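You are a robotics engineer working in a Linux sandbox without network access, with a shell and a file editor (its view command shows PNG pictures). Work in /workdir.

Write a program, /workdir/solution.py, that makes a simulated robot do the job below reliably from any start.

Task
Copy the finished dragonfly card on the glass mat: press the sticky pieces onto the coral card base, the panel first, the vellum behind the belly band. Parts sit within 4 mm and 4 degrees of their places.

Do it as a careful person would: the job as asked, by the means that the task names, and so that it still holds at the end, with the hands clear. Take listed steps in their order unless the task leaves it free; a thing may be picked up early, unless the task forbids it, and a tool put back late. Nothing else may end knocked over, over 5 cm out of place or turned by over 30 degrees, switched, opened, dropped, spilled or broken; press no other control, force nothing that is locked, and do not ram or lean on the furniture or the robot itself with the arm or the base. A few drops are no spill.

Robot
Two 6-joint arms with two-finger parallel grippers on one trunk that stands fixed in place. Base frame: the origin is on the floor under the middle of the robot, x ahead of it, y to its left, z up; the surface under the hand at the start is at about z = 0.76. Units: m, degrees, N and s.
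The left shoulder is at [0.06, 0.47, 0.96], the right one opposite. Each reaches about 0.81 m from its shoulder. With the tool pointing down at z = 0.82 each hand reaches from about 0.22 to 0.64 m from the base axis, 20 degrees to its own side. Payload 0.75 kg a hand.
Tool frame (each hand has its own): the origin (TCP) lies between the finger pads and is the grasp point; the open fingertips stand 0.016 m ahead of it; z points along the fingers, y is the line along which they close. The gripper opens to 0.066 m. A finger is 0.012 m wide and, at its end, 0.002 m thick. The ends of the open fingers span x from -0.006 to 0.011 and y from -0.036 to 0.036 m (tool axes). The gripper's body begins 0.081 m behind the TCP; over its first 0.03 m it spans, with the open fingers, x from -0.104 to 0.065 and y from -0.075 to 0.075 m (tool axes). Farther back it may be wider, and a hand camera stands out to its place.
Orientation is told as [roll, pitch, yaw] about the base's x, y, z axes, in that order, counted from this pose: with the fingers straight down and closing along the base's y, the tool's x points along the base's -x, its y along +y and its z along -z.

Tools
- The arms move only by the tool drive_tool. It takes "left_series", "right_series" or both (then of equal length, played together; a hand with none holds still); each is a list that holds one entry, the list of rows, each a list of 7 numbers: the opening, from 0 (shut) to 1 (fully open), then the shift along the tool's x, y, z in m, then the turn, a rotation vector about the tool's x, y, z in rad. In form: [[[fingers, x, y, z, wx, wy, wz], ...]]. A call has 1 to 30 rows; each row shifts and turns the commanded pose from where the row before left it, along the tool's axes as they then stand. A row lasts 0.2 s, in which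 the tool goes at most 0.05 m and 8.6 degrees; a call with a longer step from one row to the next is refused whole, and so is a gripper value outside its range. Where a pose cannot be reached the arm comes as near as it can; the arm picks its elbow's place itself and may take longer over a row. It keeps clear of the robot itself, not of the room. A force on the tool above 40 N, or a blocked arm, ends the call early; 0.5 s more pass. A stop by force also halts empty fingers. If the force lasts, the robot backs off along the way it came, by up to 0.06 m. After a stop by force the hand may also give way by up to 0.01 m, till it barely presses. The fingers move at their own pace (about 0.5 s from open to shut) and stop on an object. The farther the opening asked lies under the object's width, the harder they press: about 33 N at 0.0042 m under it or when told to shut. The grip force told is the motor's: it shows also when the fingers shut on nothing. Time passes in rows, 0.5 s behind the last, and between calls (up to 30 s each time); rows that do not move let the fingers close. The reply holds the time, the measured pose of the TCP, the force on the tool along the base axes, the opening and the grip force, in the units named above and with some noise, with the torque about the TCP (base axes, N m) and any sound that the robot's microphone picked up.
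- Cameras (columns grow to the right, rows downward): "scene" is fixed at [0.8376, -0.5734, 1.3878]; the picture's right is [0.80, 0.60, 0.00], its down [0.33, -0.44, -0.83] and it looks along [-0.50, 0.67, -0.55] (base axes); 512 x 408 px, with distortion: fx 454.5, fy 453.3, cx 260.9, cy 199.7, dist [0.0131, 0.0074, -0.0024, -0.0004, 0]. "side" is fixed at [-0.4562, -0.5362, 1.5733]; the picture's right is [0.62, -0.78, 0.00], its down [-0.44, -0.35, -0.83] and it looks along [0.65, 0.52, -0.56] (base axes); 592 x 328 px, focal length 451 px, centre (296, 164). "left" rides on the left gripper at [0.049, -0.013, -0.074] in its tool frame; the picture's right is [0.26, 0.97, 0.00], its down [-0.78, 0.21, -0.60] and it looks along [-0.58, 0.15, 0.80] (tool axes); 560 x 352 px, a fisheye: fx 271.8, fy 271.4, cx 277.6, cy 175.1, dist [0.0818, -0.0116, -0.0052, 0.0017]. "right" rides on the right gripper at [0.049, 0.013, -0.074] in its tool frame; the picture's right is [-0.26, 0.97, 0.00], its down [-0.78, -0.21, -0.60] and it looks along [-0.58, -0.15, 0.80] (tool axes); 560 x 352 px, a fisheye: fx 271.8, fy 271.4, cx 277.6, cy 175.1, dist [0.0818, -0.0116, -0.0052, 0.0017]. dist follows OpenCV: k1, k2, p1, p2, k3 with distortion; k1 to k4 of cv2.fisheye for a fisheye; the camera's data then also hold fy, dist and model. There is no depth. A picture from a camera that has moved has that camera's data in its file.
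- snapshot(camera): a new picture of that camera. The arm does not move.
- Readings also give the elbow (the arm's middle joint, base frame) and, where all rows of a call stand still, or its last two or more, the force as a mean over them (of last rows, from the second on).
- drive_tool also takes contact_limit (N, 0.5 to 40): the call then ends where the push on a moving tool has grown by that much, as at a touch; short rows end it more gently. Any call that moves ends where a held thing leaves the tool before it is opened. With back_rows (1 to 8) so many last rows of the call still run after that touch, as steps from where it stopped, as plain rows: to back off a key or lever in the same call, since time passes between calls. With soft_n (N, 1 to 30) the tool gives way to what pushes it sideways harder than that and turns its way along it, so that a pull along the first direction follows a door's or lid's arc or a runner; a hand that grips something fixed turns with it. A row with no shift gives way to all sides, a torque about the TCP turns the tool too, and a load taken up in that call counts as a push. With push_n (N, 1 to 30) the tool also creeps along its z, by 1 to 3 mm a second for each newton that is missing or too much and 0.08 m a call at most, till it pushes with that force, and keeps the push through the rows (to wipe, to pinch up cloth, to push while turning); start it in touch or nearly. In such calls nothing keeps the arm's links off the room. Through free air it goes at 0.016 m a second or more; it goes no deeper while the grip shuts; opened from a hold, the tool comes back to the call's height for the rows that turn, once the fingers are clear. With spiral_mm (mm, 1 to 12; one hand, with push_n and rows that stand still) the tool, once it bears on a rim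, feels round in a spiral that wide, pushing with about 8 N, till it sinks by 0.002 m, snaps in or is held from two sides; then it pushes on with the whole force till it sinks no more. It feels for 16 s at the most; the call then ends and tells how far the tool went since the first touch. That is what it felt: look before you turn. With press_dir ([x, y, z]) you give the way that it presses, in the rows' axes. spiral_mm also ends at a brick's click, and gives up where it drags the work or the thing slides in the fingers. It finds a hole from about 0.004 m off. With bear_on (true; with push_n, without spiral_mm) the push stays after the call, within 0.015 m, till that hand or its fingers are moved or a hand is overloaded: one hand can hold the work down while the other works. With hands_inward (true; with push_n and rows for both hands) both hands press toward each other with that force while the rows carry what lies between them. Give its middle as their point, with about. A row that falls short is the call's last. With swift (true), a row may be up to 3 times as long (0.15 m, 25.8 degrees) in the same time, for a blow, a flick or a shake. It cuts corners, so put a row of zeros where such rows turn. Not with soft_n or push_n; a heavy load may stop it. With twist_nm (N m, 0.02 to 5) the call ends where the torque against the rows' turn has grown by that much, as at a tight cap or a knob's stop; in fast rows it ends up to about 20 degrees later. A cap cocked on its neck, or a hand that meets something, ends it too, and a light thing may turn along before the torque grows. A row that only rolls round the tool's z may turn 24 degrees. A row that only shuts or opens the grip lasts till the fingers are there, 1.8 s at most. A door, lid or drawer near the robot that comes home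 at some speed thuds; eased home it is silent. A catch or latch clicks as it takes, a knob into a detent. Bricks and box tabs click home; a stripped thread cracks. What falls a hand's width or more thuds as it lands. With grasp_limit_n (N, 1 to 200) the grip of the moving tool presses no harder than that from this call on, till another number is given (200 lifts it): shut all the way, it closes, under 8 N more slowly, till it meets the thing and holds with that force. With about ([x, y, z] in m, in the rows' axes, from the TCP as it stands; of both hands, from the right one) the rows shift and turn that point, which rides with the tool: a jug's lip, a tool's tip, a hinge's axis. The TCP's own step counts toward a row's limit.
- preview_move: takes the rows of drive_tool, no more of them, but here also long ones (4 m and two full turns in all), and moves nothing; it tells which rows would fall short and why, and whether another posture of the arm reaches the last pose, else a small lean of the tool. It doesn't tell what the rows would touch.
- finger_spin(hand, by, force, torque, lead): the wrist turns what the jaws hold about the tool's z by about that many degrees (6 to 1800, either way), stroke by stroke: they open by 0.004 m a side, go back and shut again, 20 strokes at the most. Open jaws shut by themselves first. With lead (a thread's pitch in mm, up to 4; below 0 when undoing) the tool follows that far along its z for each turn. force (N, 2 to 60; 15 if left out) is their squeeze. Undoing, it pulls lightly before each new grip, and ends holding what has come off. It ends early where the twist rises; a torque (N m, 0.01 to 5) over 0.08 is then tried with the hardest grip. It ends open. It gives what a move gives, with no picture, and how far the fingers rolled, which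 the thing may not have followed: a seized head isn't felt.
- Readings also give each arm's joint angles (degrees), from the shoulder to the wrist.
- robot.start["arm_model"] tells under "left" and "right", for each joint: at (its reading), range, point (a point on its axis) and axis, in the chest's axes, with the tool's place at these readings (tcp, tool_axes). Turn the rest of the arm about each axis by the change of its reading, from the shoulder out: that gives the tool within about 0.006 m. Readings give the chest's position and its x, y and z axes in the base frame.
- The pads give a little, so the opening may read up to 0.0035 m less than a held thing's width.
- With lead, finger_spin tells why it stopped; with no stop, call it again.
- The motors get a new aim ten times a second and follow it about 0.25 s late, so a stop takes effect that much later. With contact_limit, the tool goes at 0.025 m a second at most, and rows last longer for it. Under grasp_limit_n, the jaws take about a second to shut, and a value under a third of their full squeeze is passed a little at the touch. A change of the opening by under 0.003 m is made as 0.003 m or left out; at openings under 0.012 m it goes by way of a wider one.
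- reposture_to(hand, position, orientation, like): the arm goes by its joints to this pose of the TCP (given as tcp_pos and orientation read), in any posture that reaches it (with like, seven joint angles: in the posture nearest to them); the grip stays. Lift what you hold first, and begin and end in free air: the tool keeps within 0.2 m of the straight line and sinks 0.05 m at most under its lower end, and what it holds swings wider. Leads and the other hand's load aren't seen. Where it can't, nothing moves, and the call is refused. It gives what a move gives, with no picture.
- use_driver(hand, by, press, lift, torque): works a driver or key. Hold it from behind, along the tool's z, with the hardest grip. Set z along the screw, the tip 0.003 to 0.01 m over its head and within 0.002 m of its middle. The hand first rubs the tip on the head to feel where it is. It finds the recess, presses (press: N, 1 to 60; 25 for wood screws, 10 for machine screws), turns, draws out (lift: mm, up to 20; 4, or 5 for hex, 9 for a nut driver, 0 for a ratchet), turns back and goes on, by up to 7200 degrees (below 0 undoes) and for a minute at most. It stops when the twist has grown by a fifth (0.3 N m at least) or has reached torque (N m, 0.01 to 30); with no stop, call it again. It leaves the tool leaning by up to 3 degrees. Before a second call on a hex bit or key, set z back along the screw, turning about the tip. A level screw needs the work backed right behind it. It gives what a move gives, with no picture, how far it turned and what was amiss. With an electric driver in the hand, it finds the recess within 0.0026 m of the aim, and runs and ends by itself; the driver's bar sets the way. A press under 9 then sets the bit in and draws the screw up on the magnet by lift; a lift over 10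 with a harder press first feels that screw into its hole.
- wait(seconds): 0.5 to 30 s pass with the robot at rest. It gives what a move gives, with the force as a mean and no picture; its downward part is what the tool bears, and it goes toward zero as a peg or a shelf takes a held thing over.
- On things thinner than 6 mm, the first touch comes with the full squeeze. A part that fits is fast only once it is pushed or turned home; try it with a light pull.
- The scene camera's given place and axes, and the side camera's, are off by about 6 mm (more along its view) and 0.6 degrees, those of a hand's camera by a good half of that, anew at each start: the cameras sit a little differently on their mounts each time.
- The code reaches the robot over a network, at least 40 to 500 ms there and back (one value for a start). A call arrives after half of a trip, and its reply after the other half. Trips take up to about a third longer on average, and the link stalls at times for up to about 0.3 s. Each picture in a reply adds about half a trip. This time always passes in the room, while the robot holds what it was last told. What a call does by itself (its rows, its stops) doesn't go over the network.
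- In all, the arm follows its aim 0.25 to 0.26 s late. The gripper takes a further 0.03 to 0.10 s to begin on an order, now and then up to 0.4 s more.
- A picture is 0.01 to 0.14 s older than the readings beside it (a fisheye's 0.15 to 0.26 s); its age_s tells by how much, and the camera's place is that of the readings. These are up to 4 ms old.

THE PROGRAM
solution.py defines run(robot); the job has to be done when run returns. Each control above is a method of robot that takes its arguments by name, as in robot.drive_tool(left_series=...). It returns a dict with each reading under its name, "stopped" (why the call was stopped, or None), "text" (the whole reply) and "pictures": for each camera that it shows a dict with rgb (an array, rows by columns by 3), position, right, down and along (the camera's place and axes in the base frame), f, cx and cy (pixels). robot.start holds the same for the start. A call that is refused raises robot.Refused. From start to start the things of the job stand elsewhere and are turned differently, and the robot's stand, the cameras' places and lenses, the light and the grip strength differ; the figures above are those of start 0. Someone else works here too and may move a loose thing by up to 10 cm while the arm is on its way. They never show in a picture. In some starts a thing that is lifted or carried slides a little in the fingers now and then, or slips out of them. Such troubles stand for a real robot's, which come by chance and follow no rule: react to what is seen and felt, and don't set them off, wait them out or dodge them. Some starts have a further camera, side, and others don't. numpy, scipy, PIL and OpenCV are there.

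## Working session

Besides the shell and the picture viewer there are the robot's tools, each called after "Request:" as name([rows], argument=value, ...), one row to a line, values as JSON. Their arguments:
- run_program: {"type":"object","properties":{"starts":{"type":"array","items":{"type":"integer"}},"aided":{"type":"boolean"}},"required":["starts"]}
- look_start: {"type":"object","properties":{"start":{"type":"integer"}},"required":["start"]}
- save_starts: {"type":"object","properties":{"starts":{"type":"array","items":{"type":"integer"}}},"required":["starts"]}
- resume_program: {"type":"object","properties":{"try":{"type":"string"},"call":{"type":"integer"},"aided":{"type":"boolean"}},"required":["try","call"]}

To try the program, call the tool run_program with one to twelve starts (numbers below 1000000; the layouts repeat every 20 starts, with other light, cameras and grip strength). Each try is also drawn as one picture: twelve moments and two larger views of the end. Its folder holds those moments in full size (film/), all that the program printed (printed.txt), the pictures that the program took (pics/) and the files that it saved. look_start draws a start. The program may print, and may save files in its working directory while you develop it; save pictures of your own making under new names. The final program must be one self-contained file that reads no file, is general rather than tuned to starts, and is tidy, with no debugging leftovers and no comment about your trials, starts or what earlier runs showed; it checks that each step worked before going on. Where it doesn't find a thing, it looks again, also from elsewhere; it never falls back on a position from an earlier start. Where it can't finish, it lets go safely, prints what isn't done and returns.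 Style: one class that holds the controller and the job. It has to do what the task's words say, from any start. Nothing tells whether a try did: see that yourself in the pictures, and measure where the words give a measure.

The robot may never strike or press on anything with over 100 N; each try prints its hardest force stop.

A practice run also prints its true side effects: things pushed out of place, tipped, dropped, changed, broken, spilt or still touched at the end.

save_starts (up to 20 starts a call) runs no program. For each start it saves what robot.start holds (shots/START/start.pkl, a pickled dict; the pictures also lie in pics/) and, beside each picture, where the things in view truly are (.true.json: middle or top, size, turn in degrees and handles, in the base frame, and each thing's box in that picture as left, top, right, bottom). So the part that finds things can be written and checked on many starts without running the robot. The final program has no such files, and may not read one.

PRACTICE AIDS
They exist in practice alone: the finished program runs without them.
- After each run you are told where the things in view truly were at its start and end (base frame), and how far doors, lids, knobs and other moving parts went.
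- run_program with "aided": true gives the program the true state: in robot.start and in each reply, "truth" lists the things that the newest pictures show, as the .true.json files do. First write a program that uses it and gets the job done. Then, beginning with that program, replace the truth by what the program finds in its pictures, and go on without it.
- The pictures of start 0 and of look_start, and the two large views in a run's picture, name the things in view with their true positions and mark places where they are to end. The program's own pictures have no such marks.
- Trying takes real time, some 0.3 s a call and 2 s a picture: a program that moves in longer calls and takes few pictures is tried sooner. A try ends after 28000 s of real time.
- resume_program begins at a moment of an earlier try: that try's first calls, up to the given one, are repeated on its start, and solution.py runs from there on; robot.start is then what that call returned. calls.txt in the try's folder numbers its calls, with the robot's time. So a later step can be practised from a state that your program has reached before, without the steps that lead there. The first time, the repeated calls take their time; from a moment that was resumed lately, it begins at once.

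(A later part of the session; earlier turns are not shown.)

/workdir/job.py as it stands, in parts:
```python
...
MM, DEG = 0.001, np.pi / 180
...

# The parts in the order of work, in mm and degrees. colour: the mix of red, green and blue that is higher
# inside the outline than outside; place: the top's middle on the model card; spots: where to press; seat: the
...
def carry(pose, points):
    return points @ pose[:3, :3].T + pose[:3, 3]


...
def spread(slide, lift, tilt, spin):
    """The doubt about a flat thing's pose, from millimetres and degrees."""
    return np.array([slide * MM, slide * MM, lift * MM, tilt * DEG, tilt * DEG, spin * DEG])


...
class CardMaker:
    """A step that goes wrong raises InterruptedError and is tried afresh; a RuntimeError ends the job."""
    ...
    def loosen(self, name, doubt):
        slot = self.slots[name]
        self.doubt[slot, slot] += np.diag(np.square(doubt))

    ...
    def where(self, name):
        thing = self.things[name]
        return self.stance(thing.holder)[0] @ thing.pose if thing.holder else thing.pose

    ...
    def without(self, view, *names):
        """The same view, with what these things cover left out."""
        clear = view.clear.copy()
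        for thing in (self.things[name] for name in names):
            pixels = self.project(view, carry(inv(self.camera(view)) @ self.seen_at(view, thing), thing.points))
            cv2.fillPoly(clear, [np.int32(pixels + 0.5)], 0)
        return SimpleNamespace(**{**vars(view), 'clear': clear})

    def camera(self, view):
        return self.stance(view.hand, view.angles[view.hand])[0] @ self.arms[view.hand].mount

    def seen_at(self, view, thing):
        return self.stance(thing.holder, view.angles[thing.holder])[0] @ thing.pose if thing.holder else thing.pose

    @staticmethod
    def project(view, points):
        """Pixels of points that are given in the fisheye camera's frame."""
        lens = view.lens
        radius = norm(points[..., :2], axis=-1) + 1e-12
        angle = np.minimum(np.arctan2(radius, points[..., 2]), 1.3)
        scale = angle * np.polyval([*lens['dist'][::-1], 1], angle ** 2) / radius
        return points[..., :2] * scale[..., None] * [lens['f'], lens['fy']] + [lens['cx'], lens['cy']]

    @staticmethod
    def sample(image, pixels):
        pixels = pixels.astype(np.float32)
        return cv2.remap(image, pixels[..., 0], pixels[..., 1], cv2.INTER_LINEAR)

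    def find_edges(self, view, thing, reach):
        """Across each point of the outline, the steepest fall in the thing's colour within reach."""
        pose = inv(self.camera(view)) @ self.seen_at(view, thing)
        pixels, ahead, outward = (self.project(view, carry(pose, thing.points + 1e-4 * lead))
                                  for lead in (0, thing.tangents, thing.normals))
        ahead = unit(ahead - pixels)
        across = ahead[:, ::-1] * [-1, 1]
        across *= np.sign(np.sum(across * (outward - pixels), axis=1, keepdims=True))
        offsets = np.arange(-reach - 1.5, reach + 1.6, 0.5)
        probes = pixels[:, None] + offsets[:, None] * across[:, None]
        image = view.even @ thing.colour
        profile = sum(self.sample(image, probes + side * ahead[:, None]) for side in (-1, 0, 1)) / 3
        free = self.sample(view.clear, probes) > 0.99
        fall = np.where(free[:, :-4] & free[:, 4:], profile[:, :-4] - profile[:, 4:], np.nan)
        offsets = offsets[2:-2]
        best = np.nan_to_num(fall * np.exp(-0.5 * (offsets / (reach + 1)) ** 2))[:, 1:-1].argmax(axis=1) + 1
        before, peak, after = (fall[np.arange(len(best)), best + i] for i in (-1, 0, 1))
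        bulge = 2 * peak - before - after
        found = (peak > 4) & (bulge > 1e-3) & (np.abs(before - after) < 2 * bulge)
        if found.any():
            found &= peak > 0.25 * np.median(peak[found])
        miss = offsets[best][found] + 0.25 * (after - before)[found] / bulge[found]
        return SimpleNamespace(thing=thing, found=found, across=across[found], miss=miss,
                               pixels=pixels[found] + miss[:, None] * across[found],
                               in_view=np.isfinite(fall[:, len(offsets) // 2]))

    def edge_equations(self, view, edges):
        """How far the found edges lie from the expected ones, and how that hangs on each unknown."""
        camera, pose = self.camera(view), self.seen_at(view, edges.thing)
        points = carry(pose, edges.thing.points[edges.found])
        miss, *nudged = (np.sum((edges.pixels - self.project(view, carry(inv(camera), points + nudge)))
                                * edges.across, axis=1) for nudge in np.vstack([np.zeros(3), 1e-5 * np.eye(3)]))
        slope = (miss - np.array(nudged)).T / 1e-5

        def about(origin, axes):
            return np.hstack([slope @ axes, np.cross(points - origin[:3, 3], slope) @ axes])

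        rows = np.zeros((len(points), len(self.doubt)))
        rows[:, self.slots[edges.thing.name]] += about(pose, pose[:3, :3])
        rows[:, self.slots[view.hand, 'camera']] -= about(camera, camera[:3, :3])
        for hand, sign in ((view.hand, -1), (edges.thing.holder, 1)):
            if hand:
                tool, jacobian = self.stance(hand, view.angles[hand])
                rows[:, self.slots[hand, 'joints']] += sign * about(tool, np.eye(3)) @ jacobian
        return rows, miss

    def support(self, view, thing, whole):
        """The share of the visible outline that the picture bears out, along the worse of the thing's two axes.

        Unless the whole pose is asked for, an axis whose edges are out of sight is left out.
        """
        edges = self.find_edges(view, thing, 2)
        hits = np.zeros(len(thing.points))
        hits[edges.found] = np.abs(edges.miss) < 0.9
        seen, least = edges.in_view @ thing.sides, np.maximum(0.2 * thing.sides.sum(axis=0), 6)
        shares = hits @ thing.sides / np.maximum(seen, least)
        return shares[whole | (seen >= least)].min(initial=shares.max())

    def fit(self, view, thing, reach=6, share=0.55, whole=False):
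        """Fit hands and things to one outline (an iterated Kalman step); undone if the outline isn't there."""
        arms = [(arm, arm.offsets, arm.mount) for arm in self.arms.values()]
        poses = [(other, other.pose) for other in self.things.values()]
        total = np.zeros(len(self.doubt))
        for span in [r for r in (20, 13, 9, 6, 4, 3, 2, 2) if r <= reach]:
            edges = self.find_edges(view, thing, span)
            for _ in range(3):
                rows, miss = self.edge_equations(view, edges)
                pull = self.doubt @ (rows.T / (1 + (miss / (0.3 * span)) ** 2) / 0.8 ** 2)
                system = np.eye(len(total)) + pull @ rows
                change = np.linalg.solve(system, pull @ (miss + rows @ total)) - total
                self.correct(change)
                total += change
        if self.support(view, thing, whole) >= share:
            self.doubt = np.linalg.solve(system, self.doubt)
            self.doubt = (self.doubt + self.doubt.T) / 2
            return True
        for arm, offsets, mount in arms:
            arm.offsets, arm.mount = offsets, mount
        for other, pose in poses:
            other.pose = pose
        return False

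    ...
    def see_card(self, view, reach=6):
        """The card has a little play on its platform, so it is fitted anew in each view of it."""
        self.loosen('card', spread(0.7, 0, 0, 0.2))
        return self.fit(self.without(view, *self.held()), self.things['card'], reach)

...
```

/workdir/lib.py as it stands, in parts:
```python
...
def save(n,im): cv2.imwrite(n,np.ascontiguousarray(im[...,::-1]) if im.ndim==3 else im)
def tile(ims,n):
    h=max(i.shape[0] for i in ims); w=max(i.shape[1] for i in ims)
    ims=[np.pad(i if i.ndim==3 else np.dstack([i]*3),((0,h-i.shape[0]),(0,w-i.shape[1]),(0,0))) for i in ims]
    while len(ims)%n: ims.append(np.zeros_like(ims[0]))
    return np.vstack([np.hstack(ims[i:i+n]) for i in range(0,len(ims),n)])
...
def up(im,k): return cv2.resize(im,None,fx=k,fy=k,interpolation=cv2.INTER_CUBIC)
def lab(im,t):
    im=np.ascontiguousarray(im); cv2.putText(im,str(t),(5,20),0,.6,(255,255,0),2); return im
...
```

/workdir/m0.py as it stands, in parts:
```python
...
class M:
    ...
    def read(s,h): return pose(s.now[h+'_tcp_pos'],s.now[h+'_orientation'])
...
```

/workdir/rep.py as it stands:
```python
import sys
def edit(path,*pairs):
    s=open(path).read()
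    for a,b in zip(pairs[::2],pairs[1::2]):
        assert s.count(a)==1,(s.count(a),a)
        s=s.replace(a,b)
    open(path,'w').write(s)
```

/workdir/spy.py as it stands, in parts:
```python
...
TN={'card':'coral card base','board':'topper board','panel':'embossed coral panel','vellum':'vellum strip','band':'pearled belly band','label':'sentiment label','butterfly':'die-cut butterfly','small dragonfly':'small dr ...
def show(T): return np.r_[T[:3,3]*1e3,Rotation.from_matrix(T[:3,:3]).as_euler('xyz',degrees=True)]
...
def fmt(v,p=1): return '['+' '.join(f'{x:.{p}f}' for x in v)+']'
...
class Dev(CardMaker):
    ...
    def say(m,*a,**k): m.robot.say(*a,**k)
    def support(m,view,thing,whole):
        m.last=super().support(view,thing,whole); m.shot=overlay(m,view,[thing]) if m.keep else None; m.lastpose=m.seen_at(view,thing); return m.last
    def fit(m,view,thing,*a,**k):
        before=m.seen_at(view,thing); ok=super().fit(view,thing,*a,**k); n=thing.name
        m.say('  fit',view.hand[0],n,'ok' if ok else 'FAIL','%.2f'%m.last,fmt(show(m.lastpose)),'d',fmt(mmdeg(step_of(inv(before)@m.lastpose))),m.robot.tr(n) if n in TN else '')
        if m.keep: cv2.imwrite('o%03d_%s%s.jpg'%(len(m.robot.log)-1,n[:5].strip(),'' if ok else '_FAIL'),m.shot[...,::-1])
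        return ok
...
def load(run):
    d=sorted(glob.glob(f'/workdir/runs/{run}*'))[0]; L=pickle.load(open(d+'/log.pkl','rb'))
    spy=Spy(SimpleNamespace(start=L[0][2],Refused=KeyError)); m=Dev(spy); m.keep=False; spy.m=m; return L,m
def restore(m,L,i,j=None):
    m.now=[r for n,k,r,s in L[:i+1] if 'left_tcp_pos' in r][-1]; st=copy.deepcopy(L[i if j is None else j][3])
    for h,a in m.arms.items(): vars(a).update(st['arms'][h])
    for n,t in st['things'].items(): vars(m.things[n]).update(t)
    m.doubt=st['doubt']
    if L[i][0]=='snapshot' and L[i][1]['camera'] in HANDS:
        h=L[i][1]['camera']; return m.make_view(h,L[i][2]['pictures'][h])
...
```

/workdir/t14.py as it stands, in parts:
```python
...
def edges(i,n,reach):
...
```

View /workdir/v/a.png

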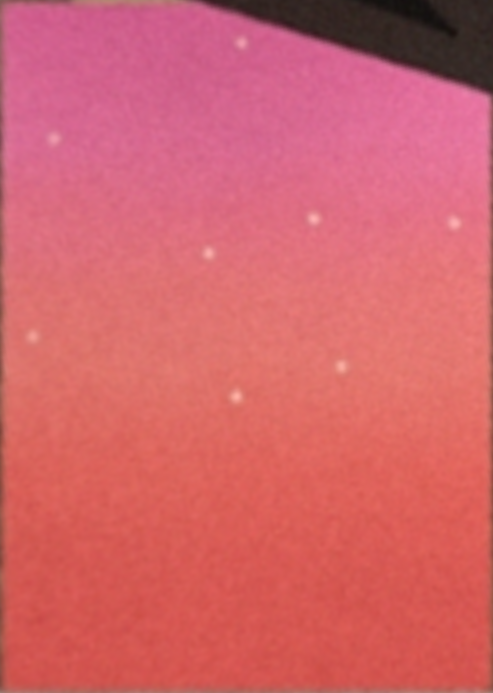

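```bash
cd /workdir; cp job.py job_v2.py; cat > /tmp/ed.py <<'E'
from rep import edit
edit('job.py',
'''# The parts in the order of work''','''PEARLS = [(-2.4, -12.7), (23.9, -5.1), (-53.3, 2.2), (-9.2, 23.4), (52, 30.7), (17, 31.9), (-47.8, 52), (-1.1, 76.1)]

# The parts in the order of work''',
'''            cv2.fillPoly(clear, [np.int32(pixels + 0.5)], 0)
        return''','''            cv2.fillPoly(clear, [np.int32(pixels + 0.5)], 0)
            cv2.polylines(clear, [np.int32(pixels + 0.5)], True, 0, 3)
        return''',
'''        return SimpleNamespace(thing=thing, found=found, across=across[found], miss=miss,
                               pixels=pixels[found] + miss[:, None] * across[found],
                               in_view=np.isfinite(fall[:, len(offsets) // 2]))
''','''        return SimpleNamespace(thing=thing, points=thing.points, sides=thing.sides, found=found, miss=miss,
                               across=across[found], pixels=pixels[found] + miss[:, None] * across[found],
                               in_view=np.isfinite(fall[:, len(offsets) // 2]))

    def find_pearls(self, view, thing, reach):
        """The brightest speck within reach of each pearl on the panel; it counts as ten points of an edge each way."""
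        points = np.pad(np.array(PEARLS) * MM, ((0, 0), (0, 1)))
        expected = self.project(view, carry(inv(self.camera(view)) @ self.seen_at(view, thing), points))
        green = cv2.GaussianBlur(view.even[..., 1], (0, 0), 1)
        ring = cv2.circle(np.zeros((13, 13), np.uint8), (6, 6), 6, 1)
        specks = green * view.clear * (green - cv2.dilate(green, ring) > 6)
        steps = np.arange(-reach, reach + 0.1, 0.2)
        probes = np.float32(expected[:, None] + np.dstack(np.meshgrid(steps, steps)).reshape(-1, 2))
        light = cv2.remap(green, probes, None, cv2.INTER_CUBIC) * (self.sample(specks, probes) > 0)
        pixels = probes[np.arange(len(points)), light.argmax(axis=1)]
        which, across = np.repeat(np.arange(len(points)), 20), np.tile(np.eye(2), (10 * len(points), 1))
        found = (light.max(axis=1) > 0)[which]
        return SimpleNamespace(thing=thing, points=points[which], sides=across, found=found,
                               miss=norm(pixels - expected, axis=1)[which][found], across=across[found],
                               pixels=pixels[which][found], in_view=self.sample(view.clear, expected[None])[0, which] > 0.99)
''',
'''carry(pose, edges.thing.points[edges.found])''','''carry(pose, edges.points[edges.found])''',
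'''    def support(self, view, thing, whole):
''','''    @staticmethod
    def support(edges, whole):
''',
'''        edges = self.find_edges(view, thing, 2)
        hits = np.zeros(len(thing.points))
        hits[edges.found] = np.abs(edges.miss) < 0.9
        seen, least = edges.in_view @ thing.sides, np.maximum(0.2 * thing.sides.sum(axis=0), 6)
        shares = hits @ thing.sides / np.maximum(seen, least)
''','''        hits = np.zeros(len(edges.points))
        hits[edges.found] = np.abs(edges.miss) < 0.9
        seen, least = edges.in_view @ edges.sides, np.maximum(0.2 * edges.sides.sum(axis=0), 6)
        shares = hits @ edges.sides / np.maximum(seen, least)
''',
'''share=0.55, whole=False):
''','''share=0.55, whole=False, by_pearls=False):
''',
'''        arms = [(arm, arm.offsets, arm.mount)''','''        find = self.find_pearls if by_pearls else self.find_edges
        arms = [(arm, arm.offsets, arm.mount)''',
'''edges = self.find_edges(view, thing, span)''','''edges = find(view, thing, span)''',
'''if self.support(view, thing, whole) >= share''','''if self.support(find(view, thing, 2), whole) >= share''',
)
edit('spy.py',
'''    def support(m,view,thing,whole):
        m.last=super().support(view,thing,whole); m.shot=''','''    def support(m,edges,whole):
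        view,thing=m.cur,edges.thing
        m.last=CardMaker.support(edges,whole); m.shot=''',
'''before=m.seen_at(view,thing); ok''','''m.cur=view; before=m.seen_at(view,thing); ok''')
E
python /tmp/ed.py
cat > t42.py <<'E'
exec(open('job.py').read()); exec(open('spy.py').read())
for run in ('042_start0','042_start1','042_start18','042_start8','037_start7','037_start0'):
    L,m=load(run); N=open(f'runs/{run}/notes.txt').read().split('\n')
    idx=sorted({int(l.split()[0]) for l in N if 'fit r panel' in l})[:9]
    for i in idx:
        v=restore(m,L,i); p=m.things['panel']; T={x['name']:x for x in L[i][2]['truth']}; tp,tc=T[TN['panel']],T[TN['card']]
        m.loosen('panel',spread(1,.2,.3,1))
        ok=m.fit(v,p,9,0.6,True,True); s=m.last
        e=m.find_pearls(v,p,2); m.last=0
        okc=m.see_card(m.without(v,'panel'),4)
        rel=show(inv(m.where('card'))@m.where('panel')); d=(np.array(tp['centre'])-tc['centre'])*1e3
        print(run,i,ok,'%.2f'%s,e.found.sum()//20,'%.2f'%e.miss.mean(),'card',okc,'%.2f'%m.last,fmt(rel),'true',fmt([-d[1],d[0],d[2]],0),tp['yaw']-tc['yaw'],tp['tilt'])
E
python t42.py
```

```text
042_start0 34 True 0.88 7 0.10 card True 1.00 [10.5 -2.1 41.9 -0.4 31.3 -0.2] true [11 -2 42] 0.0 32
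042_start0 38 True 0.88 7 0.11 card True 1.00 [8.4 1.3 39.8 -0.1 31.9 1.5] true [9 1 40] 2.0 32
042_start0 50 True 1.00 7 0.14 card True 1.00 [-0.8 1.7 6.4 -0.0 4.5 1.1] true [-0 2 7] 1.0 5
042_start0 59 True 0.88 7 0.13 card True 1.00 [10.4 -0.4 43.2 0.3 31.4 0.8] true [11 0 44] 1.0 32
042_start0 61 True 0.88 7 0.16 card True 1.00 [9.1 0.5 40.6 0.7 31.3 1.3] true [9 1 42] 1.0 31
042_start0 69 True 0.88 7 0.17 card True 1.00 [-1.5 -1.2 5.6 0.0 3.8 0.3] true [-1 -1 6] 0.0 5
042_start1 36 True 0.88 7 0.14 card False 0.08 [14.7 0.1 43.9 0.3 31.9 -0.5] true [14 0 44] -1.0 32
042_start1 49 True 0.88 8 0.37 card True 0.91 [8.0 4.8 42.0 2.4 31.6 5.1] true [8 5 42] 5.0 32
042_start1 51 True 0.88 7 0.15 card True 1.00 [9.3 0.9 40.3 0.6 31.9 0.7] true [9 1 41] 1.0 32
042_start1 59 True 0.88 7 0.13 card True 0.89 [-0.8 2.4 6.3 0.3 4.3 3.5] true [-0 2 6] 4.0 4
042_start1 68 True 0.88 7 0.10 card True 1.00 [9.9 -0.8 43.1 0.4 31.4 -0.9] true [10 0 44] -1.0 32
042_start1 72 True 0.88 7 0.19 card True 1.00 [9.4 -0.1 40.9 0.3 31.6 0.1] true [9 0 42] 0.0 32
042_start1 83 True 0.88 7 0.11 card True 1.00 [-0.4 -1.0 5.6 -0.1 3.8 0.1] true [-0 -1 6] 0.0 4
042_start1 102 True 1.00 7 0.22 card True 0.69 [-0.1 -0.2 2.3 0.1 -0.2 -0.1] true [-0 -1 2] 0.0 0
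042_start1 143 True 1.00 8 0.19 card True 0.87 [-0.1 -0.3 2.2 0.1 -0.1 -0.1] true [-0 -1 2] 0.0 0
042_start18 36 True 0.88 7 0.10 card True 0.95 [12.5 2.2 46.3 0.9 31.1 -0.4] true [13 2 47] 0.0 31
042_start18 43 True 0.88 7 0.15 card True 0.97 [11.2 0.1 41.9 0.5 31.4 -0.6] true [12 0 43] -1.0 32
042_start18 50 True 0.88 7 0.10 card True 1.00 [10.0 0.2 38.9 0.0 31.8 0.5] true [10 0 40] 0.0 32
042_start18 58 True 0.88 7 0.15 card True 0.97 [-0.2 -1.7 6.5 -0.2 4.3 -0.6] true [-0 -2 6] -1.0 4
042_start18 79 True 1.00 8 0.15 card True 0.88 [0.1 -0.9 2.3 0.1 -0.2 -0.9] true [-0 -1 2] -1.0 0
042_start18 113 True 1.00 8 0.17 card True 0.78 [0.1 -1.0 2.4 0.2 -0.4 -1.0] true [-0 -1 2] -1.0 0
042_start8 34 True 0.88 7 0.13 card True 1.00 [10.4 -0.3 46.3 0.5 31.5 0.4] true [11 0 47] 1.0 32
042_start8 37 True 0.88 7 0.09 card True 1.00 [8.9 0.8 40.3 0.3 31.5 1.1] true [9 1 41] 1.0 31
042_start8 44 True 0.88 7 0.14 card True 1.00 [-0.3 -1.0 6.9 -0.1 4.8 -0.0] true [-0 -1 7] 0.0 5
042_start8 66 True 1.00 8 0.20 card True 0.81 [0.4 -0.5 2.4 0.1 -0.2 -0.2] true [1 -1 2] 0.0 0
042_start8 96 True 0.88 8 0.42 card True 0.93 [0.3 -0.9 3.3 1.0 -0.9 -0.3] true [1 -1 2] 0.0 0
042_start8 123 True 1.00 8 0.47 card True 0.98 [0.4 -1.0 3.4 1.2 -1.2 -0.4] true [-0 -1 2] 0.0 0
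042_start8 148 True 0.75 8 0.54 card True 0.94 [0.4 -1.0 3.6 1.3 -1.3 -0.4] true [-0 -1 2] 0.0 0
042_start8 176 True 0.86 7 0.57 card True 0.98 [0.3 -1.1 3.7 1.6 -1.7 -0.4] true [-0 -1 2] 0.0 0
042_start8 204 True 0.86 8 0.69 card True 1.00 [0.4 -1.0 3.7 1.5 -1.5 -0.4] true [1 -1 2] 0.0 0
037_start7 36 True 0.88 7 0.15 card True 1.00 [11.3 -1.0 44.6 0.1 31.6 -0.4] true [11 -1 44] -1.0 32
037_start7 38 True 0.88 7 0.17 card True 1.00 [9.3 0.5 39.9 -0.3 31.9 0.2] true [9 2 40] 1.0 33
037_start7 47 True 0.88 7 0.14 card True 0.95 [-0.4 0.8 6.8 -0.3 4.4 1.1] true [-0 1 6] 1.0 4
037_start7 64 True 1.00 8 0.12 card True 0.94 [-0.2 1.2 2.3 0.2 -0.1 0.8] true [-0 1 2] 1.0 0
037_start7 102 True 1.00 7 0.15 card True 0.97 [-0.2 1.1 2.5 0.3 -0.2 0.8] true [1 1 2] 1.0 0
037_start7 104 True 1.00 7 0.11 card True 0.97 [-0.1 1.2 2.5 0.3 -0.3 0.8] true [1 1 2] 1.0 0
037_start7 143 True 1.00 7 0.09 card True 0.97 [-0.1 1.2 2.6 0.2 -0.0 0.8] true [-0 1 2] 1.0 0
037_start0 36 True 0.88 7 0.13 card True 1.00 [9.1 -1.3 41.9 -0.2 31.7 -0.0] true [9 -1 43] 0.0 32
037_start0 40 True 0.88 7 0.09 card True 1.00 [8.9 0.0 40.3 0.7 31.6 0.7] true [9 0 41] 1.0 32
037_start0 47 True 0.88 7 0.07 card True 1.00 [-1.0 -1.1 6.0 0.1 3.9 0.5] true [-1 -1 6] 0.0 4
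037_start0 65 True 1.00 8 0.31 card True 0.97 [-0.7 -0.3 2.2 -0.0 -0.3 0.2] true [-0 -1 2] 0.0 0
037_start0 99 True 1.00 7 0.15 card True 0.86 [-0.6 -0.4 2.1 0.4 -0.2 0.2] true [-1 0 2] 0.0 0
```

```bash
cd /workdir; for r in 042_start1 042_start18 037_start7; do echo == $r; grep "fit r \(vell\|band\|large\|small\|label\|butt\)\|in_place\|RECOVER\|pick\|press" runs/$r/notes.txt | awk '$1>100' | cut -c1-150 | head -60; done
```

```text
== 042_start1
102 press panel t=192
143  in_place panel True [0.2 -0.8 -0.1 0.1 0.2 -0.1]
147   fit r vellum ok 1.00 [279.6 -159.3 782.6 -0.1 -0.0 -85.0] d [-2.1 -0.6 0.4 -0.1 -0.0 0.0] T[0.281, -0.165, 0.782] -86.0 t0
147  in_place vellum False [263.2 -60.1 2.1 -0.1 -0.0 4.1]
147 pick vellum t=282
150   fit r vellum ok 1.00 [279.7 -159.3 782.6 -0.1 -0.1 -85.0] d [-0.0 0.1 0.0 -0.0 -0.1 0.0] T[0.281, -0.165, 0.782] -86.0 t0
159 RECOVER stopped in row 12 (right hand): the held thing left the tool; the commanded pose is now the measured one
164   fit r vellum FAIL 0.00 [280.8 -151.2 783.2 -0.2 -0.3 -85.0] d [-0.0 -1.2 4.8 -0.2 -0.3 0.3] T[0.283, -0.164, 0.782] -86.0 t0
164   fit r vellum ok 1.00 [281.2 -159.2 782.0 -1.7 -0.0 -85.0] d [-0.4 -0.1 3.6 -1.7 -0.0 0.3] T[0.283, -0.164, 0.782] -86.0 t0
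164  in_place vellum False [263.2 -58.4 1.5 -1.6 -0.1 4.0]
164 pick vellum t=316
167   fit r vellum ok 1.00 [281.6 -158.9 782.0 -1.8 -0.3 -85.0] d [-0.2 0.5 0.1 -0.1 -0.3 0.0] T[0.283, -0.164, 0.782] -86.0 t0
191   fit r vellum ok 1.00 [336.3 104.1 780.5 -0.5 0.3 -89.3] d [1.2 -0.1 0.1 -0.5 0.3 -0.0] T[0.341, 0.098, 0.781] -90.0 t2
191  in_place vellum False [2.1 1.0 0.1 -0.4 0.3 -0.1]
191 pick vellum t=375
194   fit r vellum ok 1.00 [336.3 104.2 780.5 -0.5 0.2 -89.3] d [-0.1 -0.0 0.0 -0.1 -0.1 -0.0] T[0.341, 0.098, 0.781] -90.0 t2
205 RECOVER stopped in row 8 (right hand): the held thing left the tool; the commanded pose is now the measured one
210   fit r vellum FAIL 0.12 [336.8 110.0 780.8 0.2 0.0 -89.3] d [-0.0 0.1 2.4 0.2 0.0 -0.1] T[0.342, 0.098, 0.78] -90.0 t0
210   fit r vellum ok 1.00 [336.8 104.6 780.5 -0.4 0.1 -89.3] d [-0.2 0.1 2.1 -0.4 0.1 -0.1] T[0.342, 0.098, 0.78] -90.0 t0
210  in_place vellum True [1.9 1.0 0.0 -0.4 0.1 -0.1]
210 press vellum t=407
256   fit r vellum ok 1.00 [336.9 103.8 780.4 -0.4 0.1 -89.3] d [0.8 0.0 -0.0 0.0 -0.1 0.1] T[0.342, 0.097, 0.78] -90.0 t0
256  in_place vellum True [1.8 1.0 0.0 -0.4 0.1 -0.1]
258   fit r band ok 1.00 [337.2 -155.1 782.1 -0.0 -0.0 -85.4] d [-0.7 1.3 -0.3 -0.0 -0.0 -0.3] T[0.338, -0.16, 0.783] -86.0 t0
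258  in_place band False [260.4 -2.6 1.0 0.0 -0.0 3.6]
258 pick band t=503
261   fit r band ok 0.99 [337.4 -155.0 782.0 0.0 0.2 -85.6] d [-0.1 0.2 -0.1 0.0 0.2 -0.1] T[0.338, -0.16, 0.783] -86.0 t0
271   fit r band ok 0.62 [335.0 104.2 805.7 0.9 0.1 -89.2] d [0.4 -0.2 -1.5 1.3 -0.1 -0.1] T[0.34, 0.098, 0.805] -90.0 t0
273   fit r band FAIL 0.55 [333.4 106.4 793.2 -0.4 -0.3 -88.8] d [-0.0 -0.0 -0.0 -0.2 -0.1 -0.0] T[0.339, 0.1, 0.793] -89.0 t1
285   fit r band ok 0.81 [335.3 104.8 781.2 0.5 0.3 -88.7] d [-0.3 -0.1 0.1 0.5 0.3 -0.0] T[0.341, 0.099, 0.781] -89.0 t0
285  in_place band True [0.5 -0.5 0.1 0.5 0.3 0.4]
285 press band t=554
324   fit r band FAIL 0.69 [335.3 104.2 781.2 0.7 0.5 -88.7] d [0.5 -0.0 0.0 0.2 0.1 0.1] T[0.341, 0.098, 0.781] -89.0 t0
324   fit r band FAIL 0.50 [306.9 104.4 780.0 -0.5 -0.9 -88.8] d [-0.3 -1.9 -0.9 -1.0 -1.2 -0.1] T[0.341, 0.098, 0.781] -89.0 t0
326   fit r band ok 0.82 [335.4 104.1 781.1 0.8 0.5 -88.6] d [0.7 0.0 -0.0 0.3 0.2 0.1] T[0.341, 0.098, 0.781] -89.0 t0
326  in_place band True [0.5 -0.5 0.0 0.8 0.5 0.4]
326 press band t=631
363   fit r band ok 0.76 [335.3 103.8 781.2 1.0 0.5 -88.6] d [0.2 -0.1 0.0 0.2 0.0 0.0] T[0.34, 0.098, 0.781] -89.0 t0
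363  in_place band True [0.5 -0.5 0.0 1.0 0.5 0.4]
365   fit r large dragonfly ok 0.99 [408.8 -97.3 785.9 0.0 -0.0 -85.5] d [-0.1 1.9 0.1 0.0 -0.0 -0.3] T[0.411, -0.103, 0.784] -86.0 t0
365  in_place large dragonfly False [231.3 53.9 1.2 0.0 -0.0 3.5]
365 pick large dragonfly t=706
368   fit r large dragonfly ok 0.99 [408.5 -97.4 785.9 0.1 -0.0 -85.4] d [0.0 -0.3 0.0 0.0 0.0 0.1] T[0.411, -0.103, 0.784] -86.0 t0
379   fit r large dragonfly ok 0.55 [348.9 132.4 806.3 -2.5 1.2 -87.9] d [-0.0 0.2 0.1 -0.0 -0.6 0.2] T[0.355, 0.127, 0.803] -89.0 t3
381   fit r large dragonfly ok 0.61 [351.6 134.0 799.3 -1.2 2.0 -88.6] d [-0.0 0.0 -0.2 -0.1 0.1 -0.0] T[0.357, 0.129, 0.797] -90.0 t3
394   fit r large dragonfly FAIL 0.62 [349.5 134.3 784.8 0.6 0.2 -89.2] d [-1.1 0.5 0.1 0.6 0.2 0.0] T[0.355, 0.128, 0.782] -90.0 t2
394   fit r large dragonfly FAIL 0.64 [349.6 134.4 784.9 1.2 0.3 -89.2] d [0.3 -0.2 0.2 1.2 0.3 -0.0] T[0.355, 0.128, 0.782] -90.0 t2
398   fit r large dragonfly FAIL 0.08 [410.5 -94.6 785.8 -0.0 -0.0 -83.9] d [-1.8 -0.5 0.1 -0.0 -0.0 1.4] T[0.355, 0.128, 0.782] -90.0 t2
398   fit r large dragonfly FAIL 0.13 [402.1 -113.2 784.8 0.9 0.1 -72.7] d [0.2 -0.1 -0.9 0.8 0.1 0.3] T[0.355, 0.128, 0.782] -90.0 t2
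400   fit r large dragonfly ok 0.79 [350.2 134.4 787.0 1.2 0.4 -89.0] d [0.6 0.7 3.0 1.2 0.4 1.0] T[0.355, 0.128, 0.782] -90.0 t2
402   fit r large dragonfly FAIL 0.63 [349.3 134.7 785.2 1.5 0.5 -89.1] d [-0.3 -1.4 -1.6 0.2 0.1 -0.1] T[0.355, 0.128, 0.782] -90.0 t2
402   fit r large dragonfly FAIL 0.60 [349.4 134.7 785.3 1.7 -0.1 -89.1] d [-0.3 -0.5 -1.4 0.5 -0.4 -0.1] T[0.355, 0.128, 0.782] -90.0 t2
402   fit r large dragonfly FAIL 0.33 [527.8 200.2 769.1 0.5 7.7 30.0] d [2.4 -1.8 2.1 0.1 7.7 6.3] T[0.355, 0.128, 0.782] -90.0 t2
404   fit r large dragonfly ok 0.79 [350.1 133.5 786.1 1.0 1.0 -89.2] d [1.2 0.6 2.1 1.0 1.0 0.8] T[0.355, 0.128, 0.782] -90.0 t2
406   fit r large dragonfly FAIL 0.61 [349.2 134.8 785.1 1.3 0.9 -89.1] d [-1.5 -0.7 -0.9 0.3 0.0 0.1] T[0.355, 0.128, 0.782] -90.0 t2
406   fit r large dragonfly FAIL 0.60 [349.2 134.9 785.3 1.5 0.2 -89.1] d [-0.0 -0.0 -0.7 0.5 -0.7 0.1] T[0.355, 0.128, 0.782] -90.0 t2
406   fit r large dragonfly ok 0.79 [348.0 137.5 777.5 0.5 3.4 -89.4] d [4.4 1.6 10.5 0.5 3.4 0.6] T[0.355, 0.128, 0.782] -90.0 t2
408   fit r large dragonfly FAIL 0.57 [348.2 135.5 784.5 1.1 1.0 -88.9] d [1.4 0.2 7.2 0.6 -2.4 0.5] T[0.355, 0.128, 0.782] -90.0 t2
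408   fit r large dragonfly FAIL 0.54 [348.5 135.2 783.2 0.8 3.6 -88.8] d [0.1 -1.0 5.9 0.3 0.1 -2.6] T[0.355, 0.128, 0.782] -90.0 t2
410   fit r large dragonfly ok 0.78 [350.2 134.4 786.5 1.0 0.3 -88.9] d [0.7 0.6 2.5 1.0 0.3 1.1] T[0.355, 0.128, 0.782] -90.0 t2
== 042_start18
113  in_place panel True [0.4 -1.5 -0.1 0.2 0.1 -1.0]
117   fit r vellum ok 1.00 [317.7 -268.1 782.6 -0.1 -0.1 -90.0] d [1.6 0.0 0.4 -0.1 -0.1 0.1] T[0.316, -0.27, 0.782] -90.0 t0
117  in_place vellum False [270.4 -23.9 2.2 -0.1 -0.1 -0.5]
117 pick vellum t=237
120   fit r vellum ok 1.00 [317.9 -268.0 782.7 -0.2 -0.2 -90.0] d [-0.1 0.3 0.0 -0.0 -0.1 0.0] T[0.316, -0.27, 0.782] -90.0 t0
128 RECOVER stopped in row 17 (right hand): the held thing left the tool; the commanded pose is now the measured one
133   fit r vellum FAIL 0.00 [317.9 -250.3 783.3 -0.2 -0.6 -90.1] d [0.0 -1.0 4.9 -0.2 -0.6 0.3] T[0.316, -0.268, 0.783] -91.0 t2
133   fit r vellum ok 1.00 [317.5 -267.0 782.1 -1.4 0.0 -90.1] d [-0.0 0.2 3.7 -1.4 0.0 0.2] T[0.316, -0.268, 0.783] -91.0 t2
133  in_place vellum False [269.6 -24.0 1.7 -1.4 0.0 -0.6]
133 pick vellum t=271
136   fit r vellum ok 1.00 [318.2 -266.9 782.1 -1.5 -0.3 -89.9] d [-0.2 0.7 -0.0 -0.1 -0.3 0.2] T[0.316, -0.268, 0.783] -91.0 t2
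164   fit r vellum ok 1.00 [347.6 0.1 780.2 -0.9 0.5 -89.5] d [-0.2 -0.8 -0.2 -0.9 0.4 0.4] T[0.349, -0.003, 0.781] -90.0 t0
164  in_place vellum False [2.0 6.9 -0.2 -0.9 0.5 -0.0]
164 pick vellum t=341
167   fit r vellum ok 1.00 [347.6 0.1 780.3 -1.0 0.4 -89.4] d [-0.0 0.0 0.1 -0.1 -0.1 0.0] T[0.349, -0.003, 0.781] -90.0 t0
176 RECOVER stopped in row 5 (right hand): the held thing left the tool; the commanded pose is now the measured one
181   fit r vellum ok 1.00 [347.5 0.1 780.2 -1.6 0.7 -89.5] d [1.2 -1.1 1.8 -1.6 0.7 -0.2] T[0.348, -0.003, 0.781] -90.0 t1
181  in_place vellum False [2.1 6.9 -0.2 -1.6 0.7 -0.0]
181 pick vellum t=371
184   fit r vellum ok 0.99 [347.6 -0.0 780.3 -1.6 0.6 -89.5] d [0.1 0.0 0.1 -0.1 -0.1 0.1] T[0.348, -0.003, 0.781] -90.0 t1
188 RECOVER the fingers missed the vellum
193   fit r vellum ok 1.00 [347.5 0.2 780.2 -1.8 0.6 -89.5] d [-0.1 -0.1 -0.1 -0.1 0.0 -0.0] T[0.348, -0.003, 0.781] -90.0 t1
193  in_place vellum False [2.1 6.9 -0.2 -1.8 0.7 -0.0]
193 pick vellum t=392
196   fit r vellum ok 1.00 [347.5 0.2 780.3 -1.8 0.6 -89.5] d [-0.1 0.0 0.1 -0.0 -0.1 -0.0] T[0.348, -0.003, 0.781] -90.0 t1
203 RECOVER stopped in row 7 (right hand): the held thing left the tool; the commanded pose is now the measured one
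208   fit r vellum ok 1.00 [347.8 0.7 780.3 -0.6 -0.2 -89.5] d [2.5 -0.9 1.9 -0.6 -0.2 -0.0] T[0.349, -0.003, 0.78] -90.0 t0
208  in_place vellum False [1.7 7.0 -0.1 -0.6 -0.2 -0.0]
208 pick vellum t=418
211   fit r vellum ok 1.00 [347.8 0.6 780.4 -0.5 -0.3 -89.4] d [0.1 0.0 0.0 0.1 -0.2 0.1] T[0.349, -0.003, 0.78] -90.0 t0
219 RECOVER stopped in row 6 (right hand): the held thing left the tool; the commanded pose is now the measured one
224   fit r vellum ok 1.00 [347.8 0.9 780.4 -0.6 -0.2 -89.5] d [3.5 -1.0 2.0 -0.6 -0.2 -0.5] T[0.349, -0.003, 0.78] -90.0 t0
224  in_place vellum False [1.7 7.0 -0.0 -0.6 -0.1 -0.0]
224 pick vellum t=446
227   fit r vellum ok 1.00 [347.8 0.8 780.4 -0.4 -0.3 -89.4] d [0.1 0.0 0.0 0.1 -0.2 0.1] T[0.349, -0.003, 0.78] -90.0 t0
239 RECOVER stopped in row 8 (right hand): the held thing left the tool; the commanded pose is now the measured one
244   fit r vellum FAIL 0.50 [347.8 6.2 780.7 -0.1 -0.7 -89.0] d [-0.4 -1.7 2.3 -0.1 -0.7 0.9] T[0.349, -0.003, 0.781] -90.0 t1
244   fit r vellum ok 1.00 [347.8 0.8 780.5 -0.5 -0.7 -89.0] d [-0.6 -0.2 2.1 -0.5 -0.7 0.9] T[0.349, -0.003, 0.781] -90.0 t1
244  in_place vellum False [1.5 7.0 0.0 -0.5 -0.7 0.1]
244 pick vellum t=482
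247   fit r vellum ok 1.00 [347.8 0.7 780.5 -0.4 -0.9 -89.0] d [0.1 -0.0 0.0 0.1 -0.2 0.1] T[0.349, -0.003, 0.781] -90.0 t1
255 RECOVER stopped in row 8 (right hand): the held thing left the tool; the commanded pose is now the measured one
260   fit r vellum FAIL 0.50 [347.9 6.3 780.6 0.1 -0.7 -88.8] d [-1.8 -0.7 2.2 0.1 -0.7 0.3] T[0.349, -0.003, 0.781] -89.0 t1
260   fit r vellum ok 1.00 [347.9 0.7 780.4 -0.3 -0.7 -88.7] d [-0.4 0.5 2.0 -0.3 -0.7 0.3] T[0.349, -0.003, 0.781] -89.0 t1
260  in_place vellum False [1.6 6.9 -0.0 -0.3 -0.6 0.1]
260 pick vellum t=510
263   fit r vellum ok 1.00 [347.8 0.4 780.5 -0.5 -0.8 -88.7] d [0.3 -0.0 0.1 -0.2 -0.1 0.1] T[0.349, -0.003, 0.781] -89.0 t1
271 RECOVER the fingers missed the vellum
276   fit r vellum ok 1.00 [347.6 1.0 780.4 -0.5 -0.7 -88.8] d [-0.5 -0.3 -0.1 -0.0 0.0 -0.2] T[0.348, -0.004, 0.781] -89.0 t1
276  in_place vellum False [1.6 7.0 -0.0 -0.5 -0.7 -0.0]
276 pick vellum t=539
279   fit r vellum ok 1.00 [347.6 0.6 780.5 -0.4 -0.8 -88.8] d [0.4 -0.0 0.1 0.0 -0.1 0.1] T[0.348, -0.004, 0.781] -89.0 t1
289 RECOVER stopped in row 5 (right hand): the held thing left the tool; the commanded pose is now the measured one
== 037_start7
104 press panel t=210
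143  in_place panel True [1.7 -0.8 3.5 3.1 0.1 -0.6]
147   fit r vellum ok 1.00 [339.8 -211.4 782.5 -0.1 -0.1 -89.4] d [1.3 0.1 0.2 -0.1 -0.1 0.1] T[0.341, -0.209, 0.782] -89.0 t0
147  in_place vellum False [259.5 -49.7 2.0 -0.1 -0.1 0.9]
150   fit r vellum ok 1.00 [340.2 -211.2 782.5 -0.1 -0.2 -89.5] d [-0.2 0.4 -0.0 -0.0 -0.2 -0.0] T[0.341, -0.209, 0.782] -89.0 t0
166   fit r vellum ok 1.00 [340.4 -211.3 782.0 -0.1 -0.1 -89.2] d [1.7 0.2 -0.2 -0.1 -0.1 0.3] T[0.341, -0.209, 0.782] -89.0 t0
166  in_place vellum False [259.6 -49.2 1.5 -0.1 -0.1 1.1]
166 pick vellum t=339
169   fit r vellum ok 1.00 [340.5 -211.3 782.0 -0.3 -0.2 -89.2] d [-0.0 0.1 0.0 -0.2 -0.1 0.1] T[0.341, -0.209, 0.782] -89.0 t0
194   fit r vellum ok 0.75 [389.8 48.0 780.3 -1.0 -0.2 -89.5] d [-0.8 -0.2 -0.1 -1.0 -0.2 0.1] T[0.39, 0.049, 0.783] -89.0 t0
194  in_place vellum True [-0.3 -1.2 -0.1 -1.0 -0.2 0.8]
194 press vellum t=397
246   fit r vellum ok 1.00 [389.9 47.5 780.3 -0.8 -0.1 -89.5] d [0.6 0.0 0.0 0.2 0.1 0.0] T[0.39, 0.049, 0.78] -89.0 t0
246  in_place vellum True [-0.4 -1.2 -0.1 -0.8 -0.1 0.8]
248   fit r band ok 1.00 [394.8 -210.4 782.9 -0.0 -0.0 -89.4] d [1.2 -0.5 0.4 -0.0 -0.0 0.1] T[0.395, -0.208, 0.783] -89.0 t0
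248  in_place band False [257.8 5.0 1.8 -0.0 0.0 0.9]
248 pick band t=505
251   fit r band ok 1.00 [394.8 -210.4 783.0 0.0 0.0 -89.4] d [-0.0 0.0 0.0 0.0 0.0 -0.0] T[0.395, -0.208, 0.783] -89.0 t0
258   fit r band ok 0.59 [388.0 46.3 803.5 -0.3 -0.8 -90.4] d [0.2 -0.2 -0.2 0.2 -0.4 -0.3] T[0.388, 0.048, 0.804] -90.0 t1
260   fit r band ok 0.98 [392.5 47.1 795.6 -0.2 0.1 -90.5] d [0.1 0.0 0.1 -0.2 0.2 -0.0] T[0.393, 0.048, 0.796] -90.0 t0
272   fit r band ok 0.86 [391.9 48.7 781.2 0.5 0.5 -90.2] d [-0.5 0.1 0.1 0.5 0.5 -0.0] T[0.392, 0.05, 0.781] -90.0 t0
272  in_place band True [-1.2 0.7 0.1 0.5 0.5 0.1]
272 press band t=550
315   fit r band ok 0.87 [391.8 48.3 781.2 0.8 0.5 -90.1] d [0.4 -0.1 0.0 0.3 0.0 0.1] T[0.392, 0.049, 0.781] -90.0 t0
315  in_place band True [-1.2 0.7 0.1 0.7 0.5 0.1]
317   fit r large dragonfly ok 1.00 [470.2 -156.8 786.5 0.0 0.0 -89.4] d [0.2 -0.7 0.7 0.0 0.0 0.1] T[0.471, -0.155, 0.784] -89.0 t0
317  in_place large dragonfly False [232.1 64.3 1.8 -0.0 0.0 0.9]
317 pick large dragonfly t=639
320   fit r large dragonfly ok 1.00 [470.1 -156.9 786.7 0.0 0.0 -89.3] d [0.1 -0.2 0.2 0.0 -0.0 0.1] T[0.471, -0.155, 0.784] -89.0 t0
331   fit r large dragonfly FAIL 0.52 [409.4 74.6 809.5 0.3 -0.3 -90.6] d [0.1 0.1 0.1 0.2 -0.2 -0.2] T[0.41, 0.076, 0.807] -90.0 t0
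333   fit r large dragonfly ok 0.59 [406.5 74.8 793.3 -0.0 -1.1 -90.2] d [0.2 0.1 0.3 0.0 -0.7 -0.1] T[0.407, 0.076, 0.791] -90.0 t1
345   fit r large dragonfly FAIL 0.67 [407.1 75.8 784.9 0.6 -0.1 -90.3] d [-0.5 0.2 0.3 0.6 -0.1 -0.1] T[0.407, 0.077, 0.782] -90.0 t2
345   fit r large dragonfly ok 0.68 [407.1 76.0 785.1 1.4 -0.3 -90.3] d [0.2 0.1 0.4 1.4 -0.3 -0.1] T[0.407, 0.077, 0.782] -90.0 t2
345  in_place large dragonfly True [-0.1 0.1 0.4 1.4 -0.3 -0.2]
345 press large dragonfly t=692
361   fit r large dragonfly FAIL 0.67 [407.1 75.9 785.6 1.0 -0.5 -90.3] d [0.2 -0.0 0.5 -0.4 -0.1 -0.0] T[0.407, 0.077, 0.783] -90.0 t0
361   fit r large dragonfly ok 0.68 [407.1 75.9 785.9 0.8 -0.5 -90.3] d [0.2 0.0 0.9 -0.7 -0.2 -0.0] T[0.407, 0.077, 0.783] -90.0 t0
361  in_place large dragonfly True [0.1 0.0 1.3 0.7 -0.5 -0.2]
363   fit r label ok 1.00 [451.0 -263.9 784.8 -0.0 0.0 -89.2] d [0.1 -0.0 0.4 -0.0 -0.0 0.2] T[0.451, -0.262, 0.783] -89.0 t0
363  in_place label False [277.1 -31.8 2.3 -0.1 0.0 1.0]
363 pick label t=730
366   fit r label ok 1.00 [451.1 -263.9 784.8 -0.1 0.0 -89.2] d [-0.0 0.1 0.0 -0.1 0.0 0.1] T[0.451, -0.262, 0.783] -89.0 t0
376   fit r label FAIL 0.50 [483.1 12.9 805.0 -0.3 0.1 -89.7] d [0.1 0.1 -0.0 -0.1 0.3 0.4] T[0.483, 0.014, 0.803] -90.0 t1
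378   fit r label FAIL 0.50 [484.5 11.1 791.5 -0.4 0.4 -90.4] d [0.2 0.0 0.0 -0.2 0.7 0.0] T[0.484, 0.012, 0.79] -90.0 t1
388   fit r label ok 1.00 [483.2 13.6 782.8 -0.3 0.1 -90.4] d [-0.1 -0.3 0.4 -0.3 0.1 -0.1] T[0.483, 0.014, 0.781] -90.0 t0
388  in_place label True [-0.4 -0.8 0.4 -0.3 0.1 -0.0]
388 press label t=775
405   fit r label ok 1.00 [483.2 13.4 782.8 -0.5 0.1 -90.4] d [0.2 0.0 0.1 -0.2 0.0 -0.0] T[0.483, 0.014, 0.781] -90.0 t0
405  in_place label True [-0.3 -0.8 0.5 -0.5 0.1 -0.0]
407   fit r small dragonfly ok 1.00 [501.0 -259.5 786.0 -0.0 -0.0 -89.5] d [-0.8 1.0 0.2 -0.0 -0.0 -0.1] T[0.501, -0.258, 0.784] -89.0 t0
407  in_place small dragonfly False [274.5 55.8 2.0 -0.1 0.0 0.9]
407 pick small dragonfly t=813
410   fit r small dragonfly ok 0.99 [501.1 -259.5 786.0 -0.0 -0.0 -89.5] d [-0.0 0.0 0.0 -0.0 -0.0 0.0] T[0.501, -0.258, 0.784] -89.0 t0
420   fit r small dragonfly ok 0.62 [447.5 16.0 807.0 -0.8 0.5 -91.4] d [-0.0 -0.2 -0.0 -0.5 0.4 -0.8] T[0.446, 0.017, 0.806] -91.0 t0
422   fit r small dragonfly ok 0.82 [446.2 14.9 793.2 -0.3 -0.0 -90.3] d [0.0 0.0 0.1 -0.3 0.0 -0.1] T[0.445, 0.015, 0.792] -89.0 t1
431   fit r small dragonfly ok 0.98 [447.7 14.5 783.9 -0.1 0.0 -90.2] d [0.1 0.0 0.0 -0.1 0.0 0.0] T[0.447, 0.015, 0.782] -89.0 t0
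431  in_place small dragonfly True [0.6 0.4 0.0 -0.1 0.1 0.1]
431 press small dragonfly t=859
443   fit r small dragonfly ok 0.98 [447.7 14.4 784.0 -0.1 0.0 -90.1] d [0.1 -0.1 0.1 -0.1 -0.0 0.1] T[0.447, 0.015, 0.782] -89.0 t0
443  in_place small dragonfly True [0.6 0.3 0.2 -0.2 0.1 0.2]
```

```bash
cd /workdir; cat > t43.py <<'E'
exec(open('job.py').read()); exec(open('spy.py').read())
import lib
ims=[]
for run,i,n in (('042_start1',324,'band'),('042_start1',394,'large dragonfly'),('037_start7',345,'large dragonfly'),('037_start7',333,'large dragonfly')):
    L,m=load(run); v=restore(m,L,i); t=m.things[n]; m.see_card(v); m.loosen(n,spread(1.5,.3,.3,1.5)); m.fit(v,t,6,0.3)
    e=m.find_edges(v,t,2); k=3
    px=m.project(v,carry(inv(m.camera(v))@m.seen_at(v,t),t.points)); c=px.mean(0).astype(int)
    im=lib.up(v.lens['rgb'],k); hit=np.zeros(len(px),bool); hit[e.found]=abs(e.miss)<.9
    for u,h,iv in zip(px,hit,e.in_view):
        if iv: cv2.circle(im,tuple(int(x*k+1) for x in u),2,(0,255,0) if h else (0,0,255),-1)
    x0,y0=max(0,c[0]-110)*k,max(0,c[1]-110)*k
    ims.append(lib.lab(im[y0:y0+220*k,x0:x0+220*k],f'{run} {i} {m.last:.2f}'))
lib.save('v/a.png',lib.tile(ims,2))
E
python t43.py
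```

```text
(no output)
```

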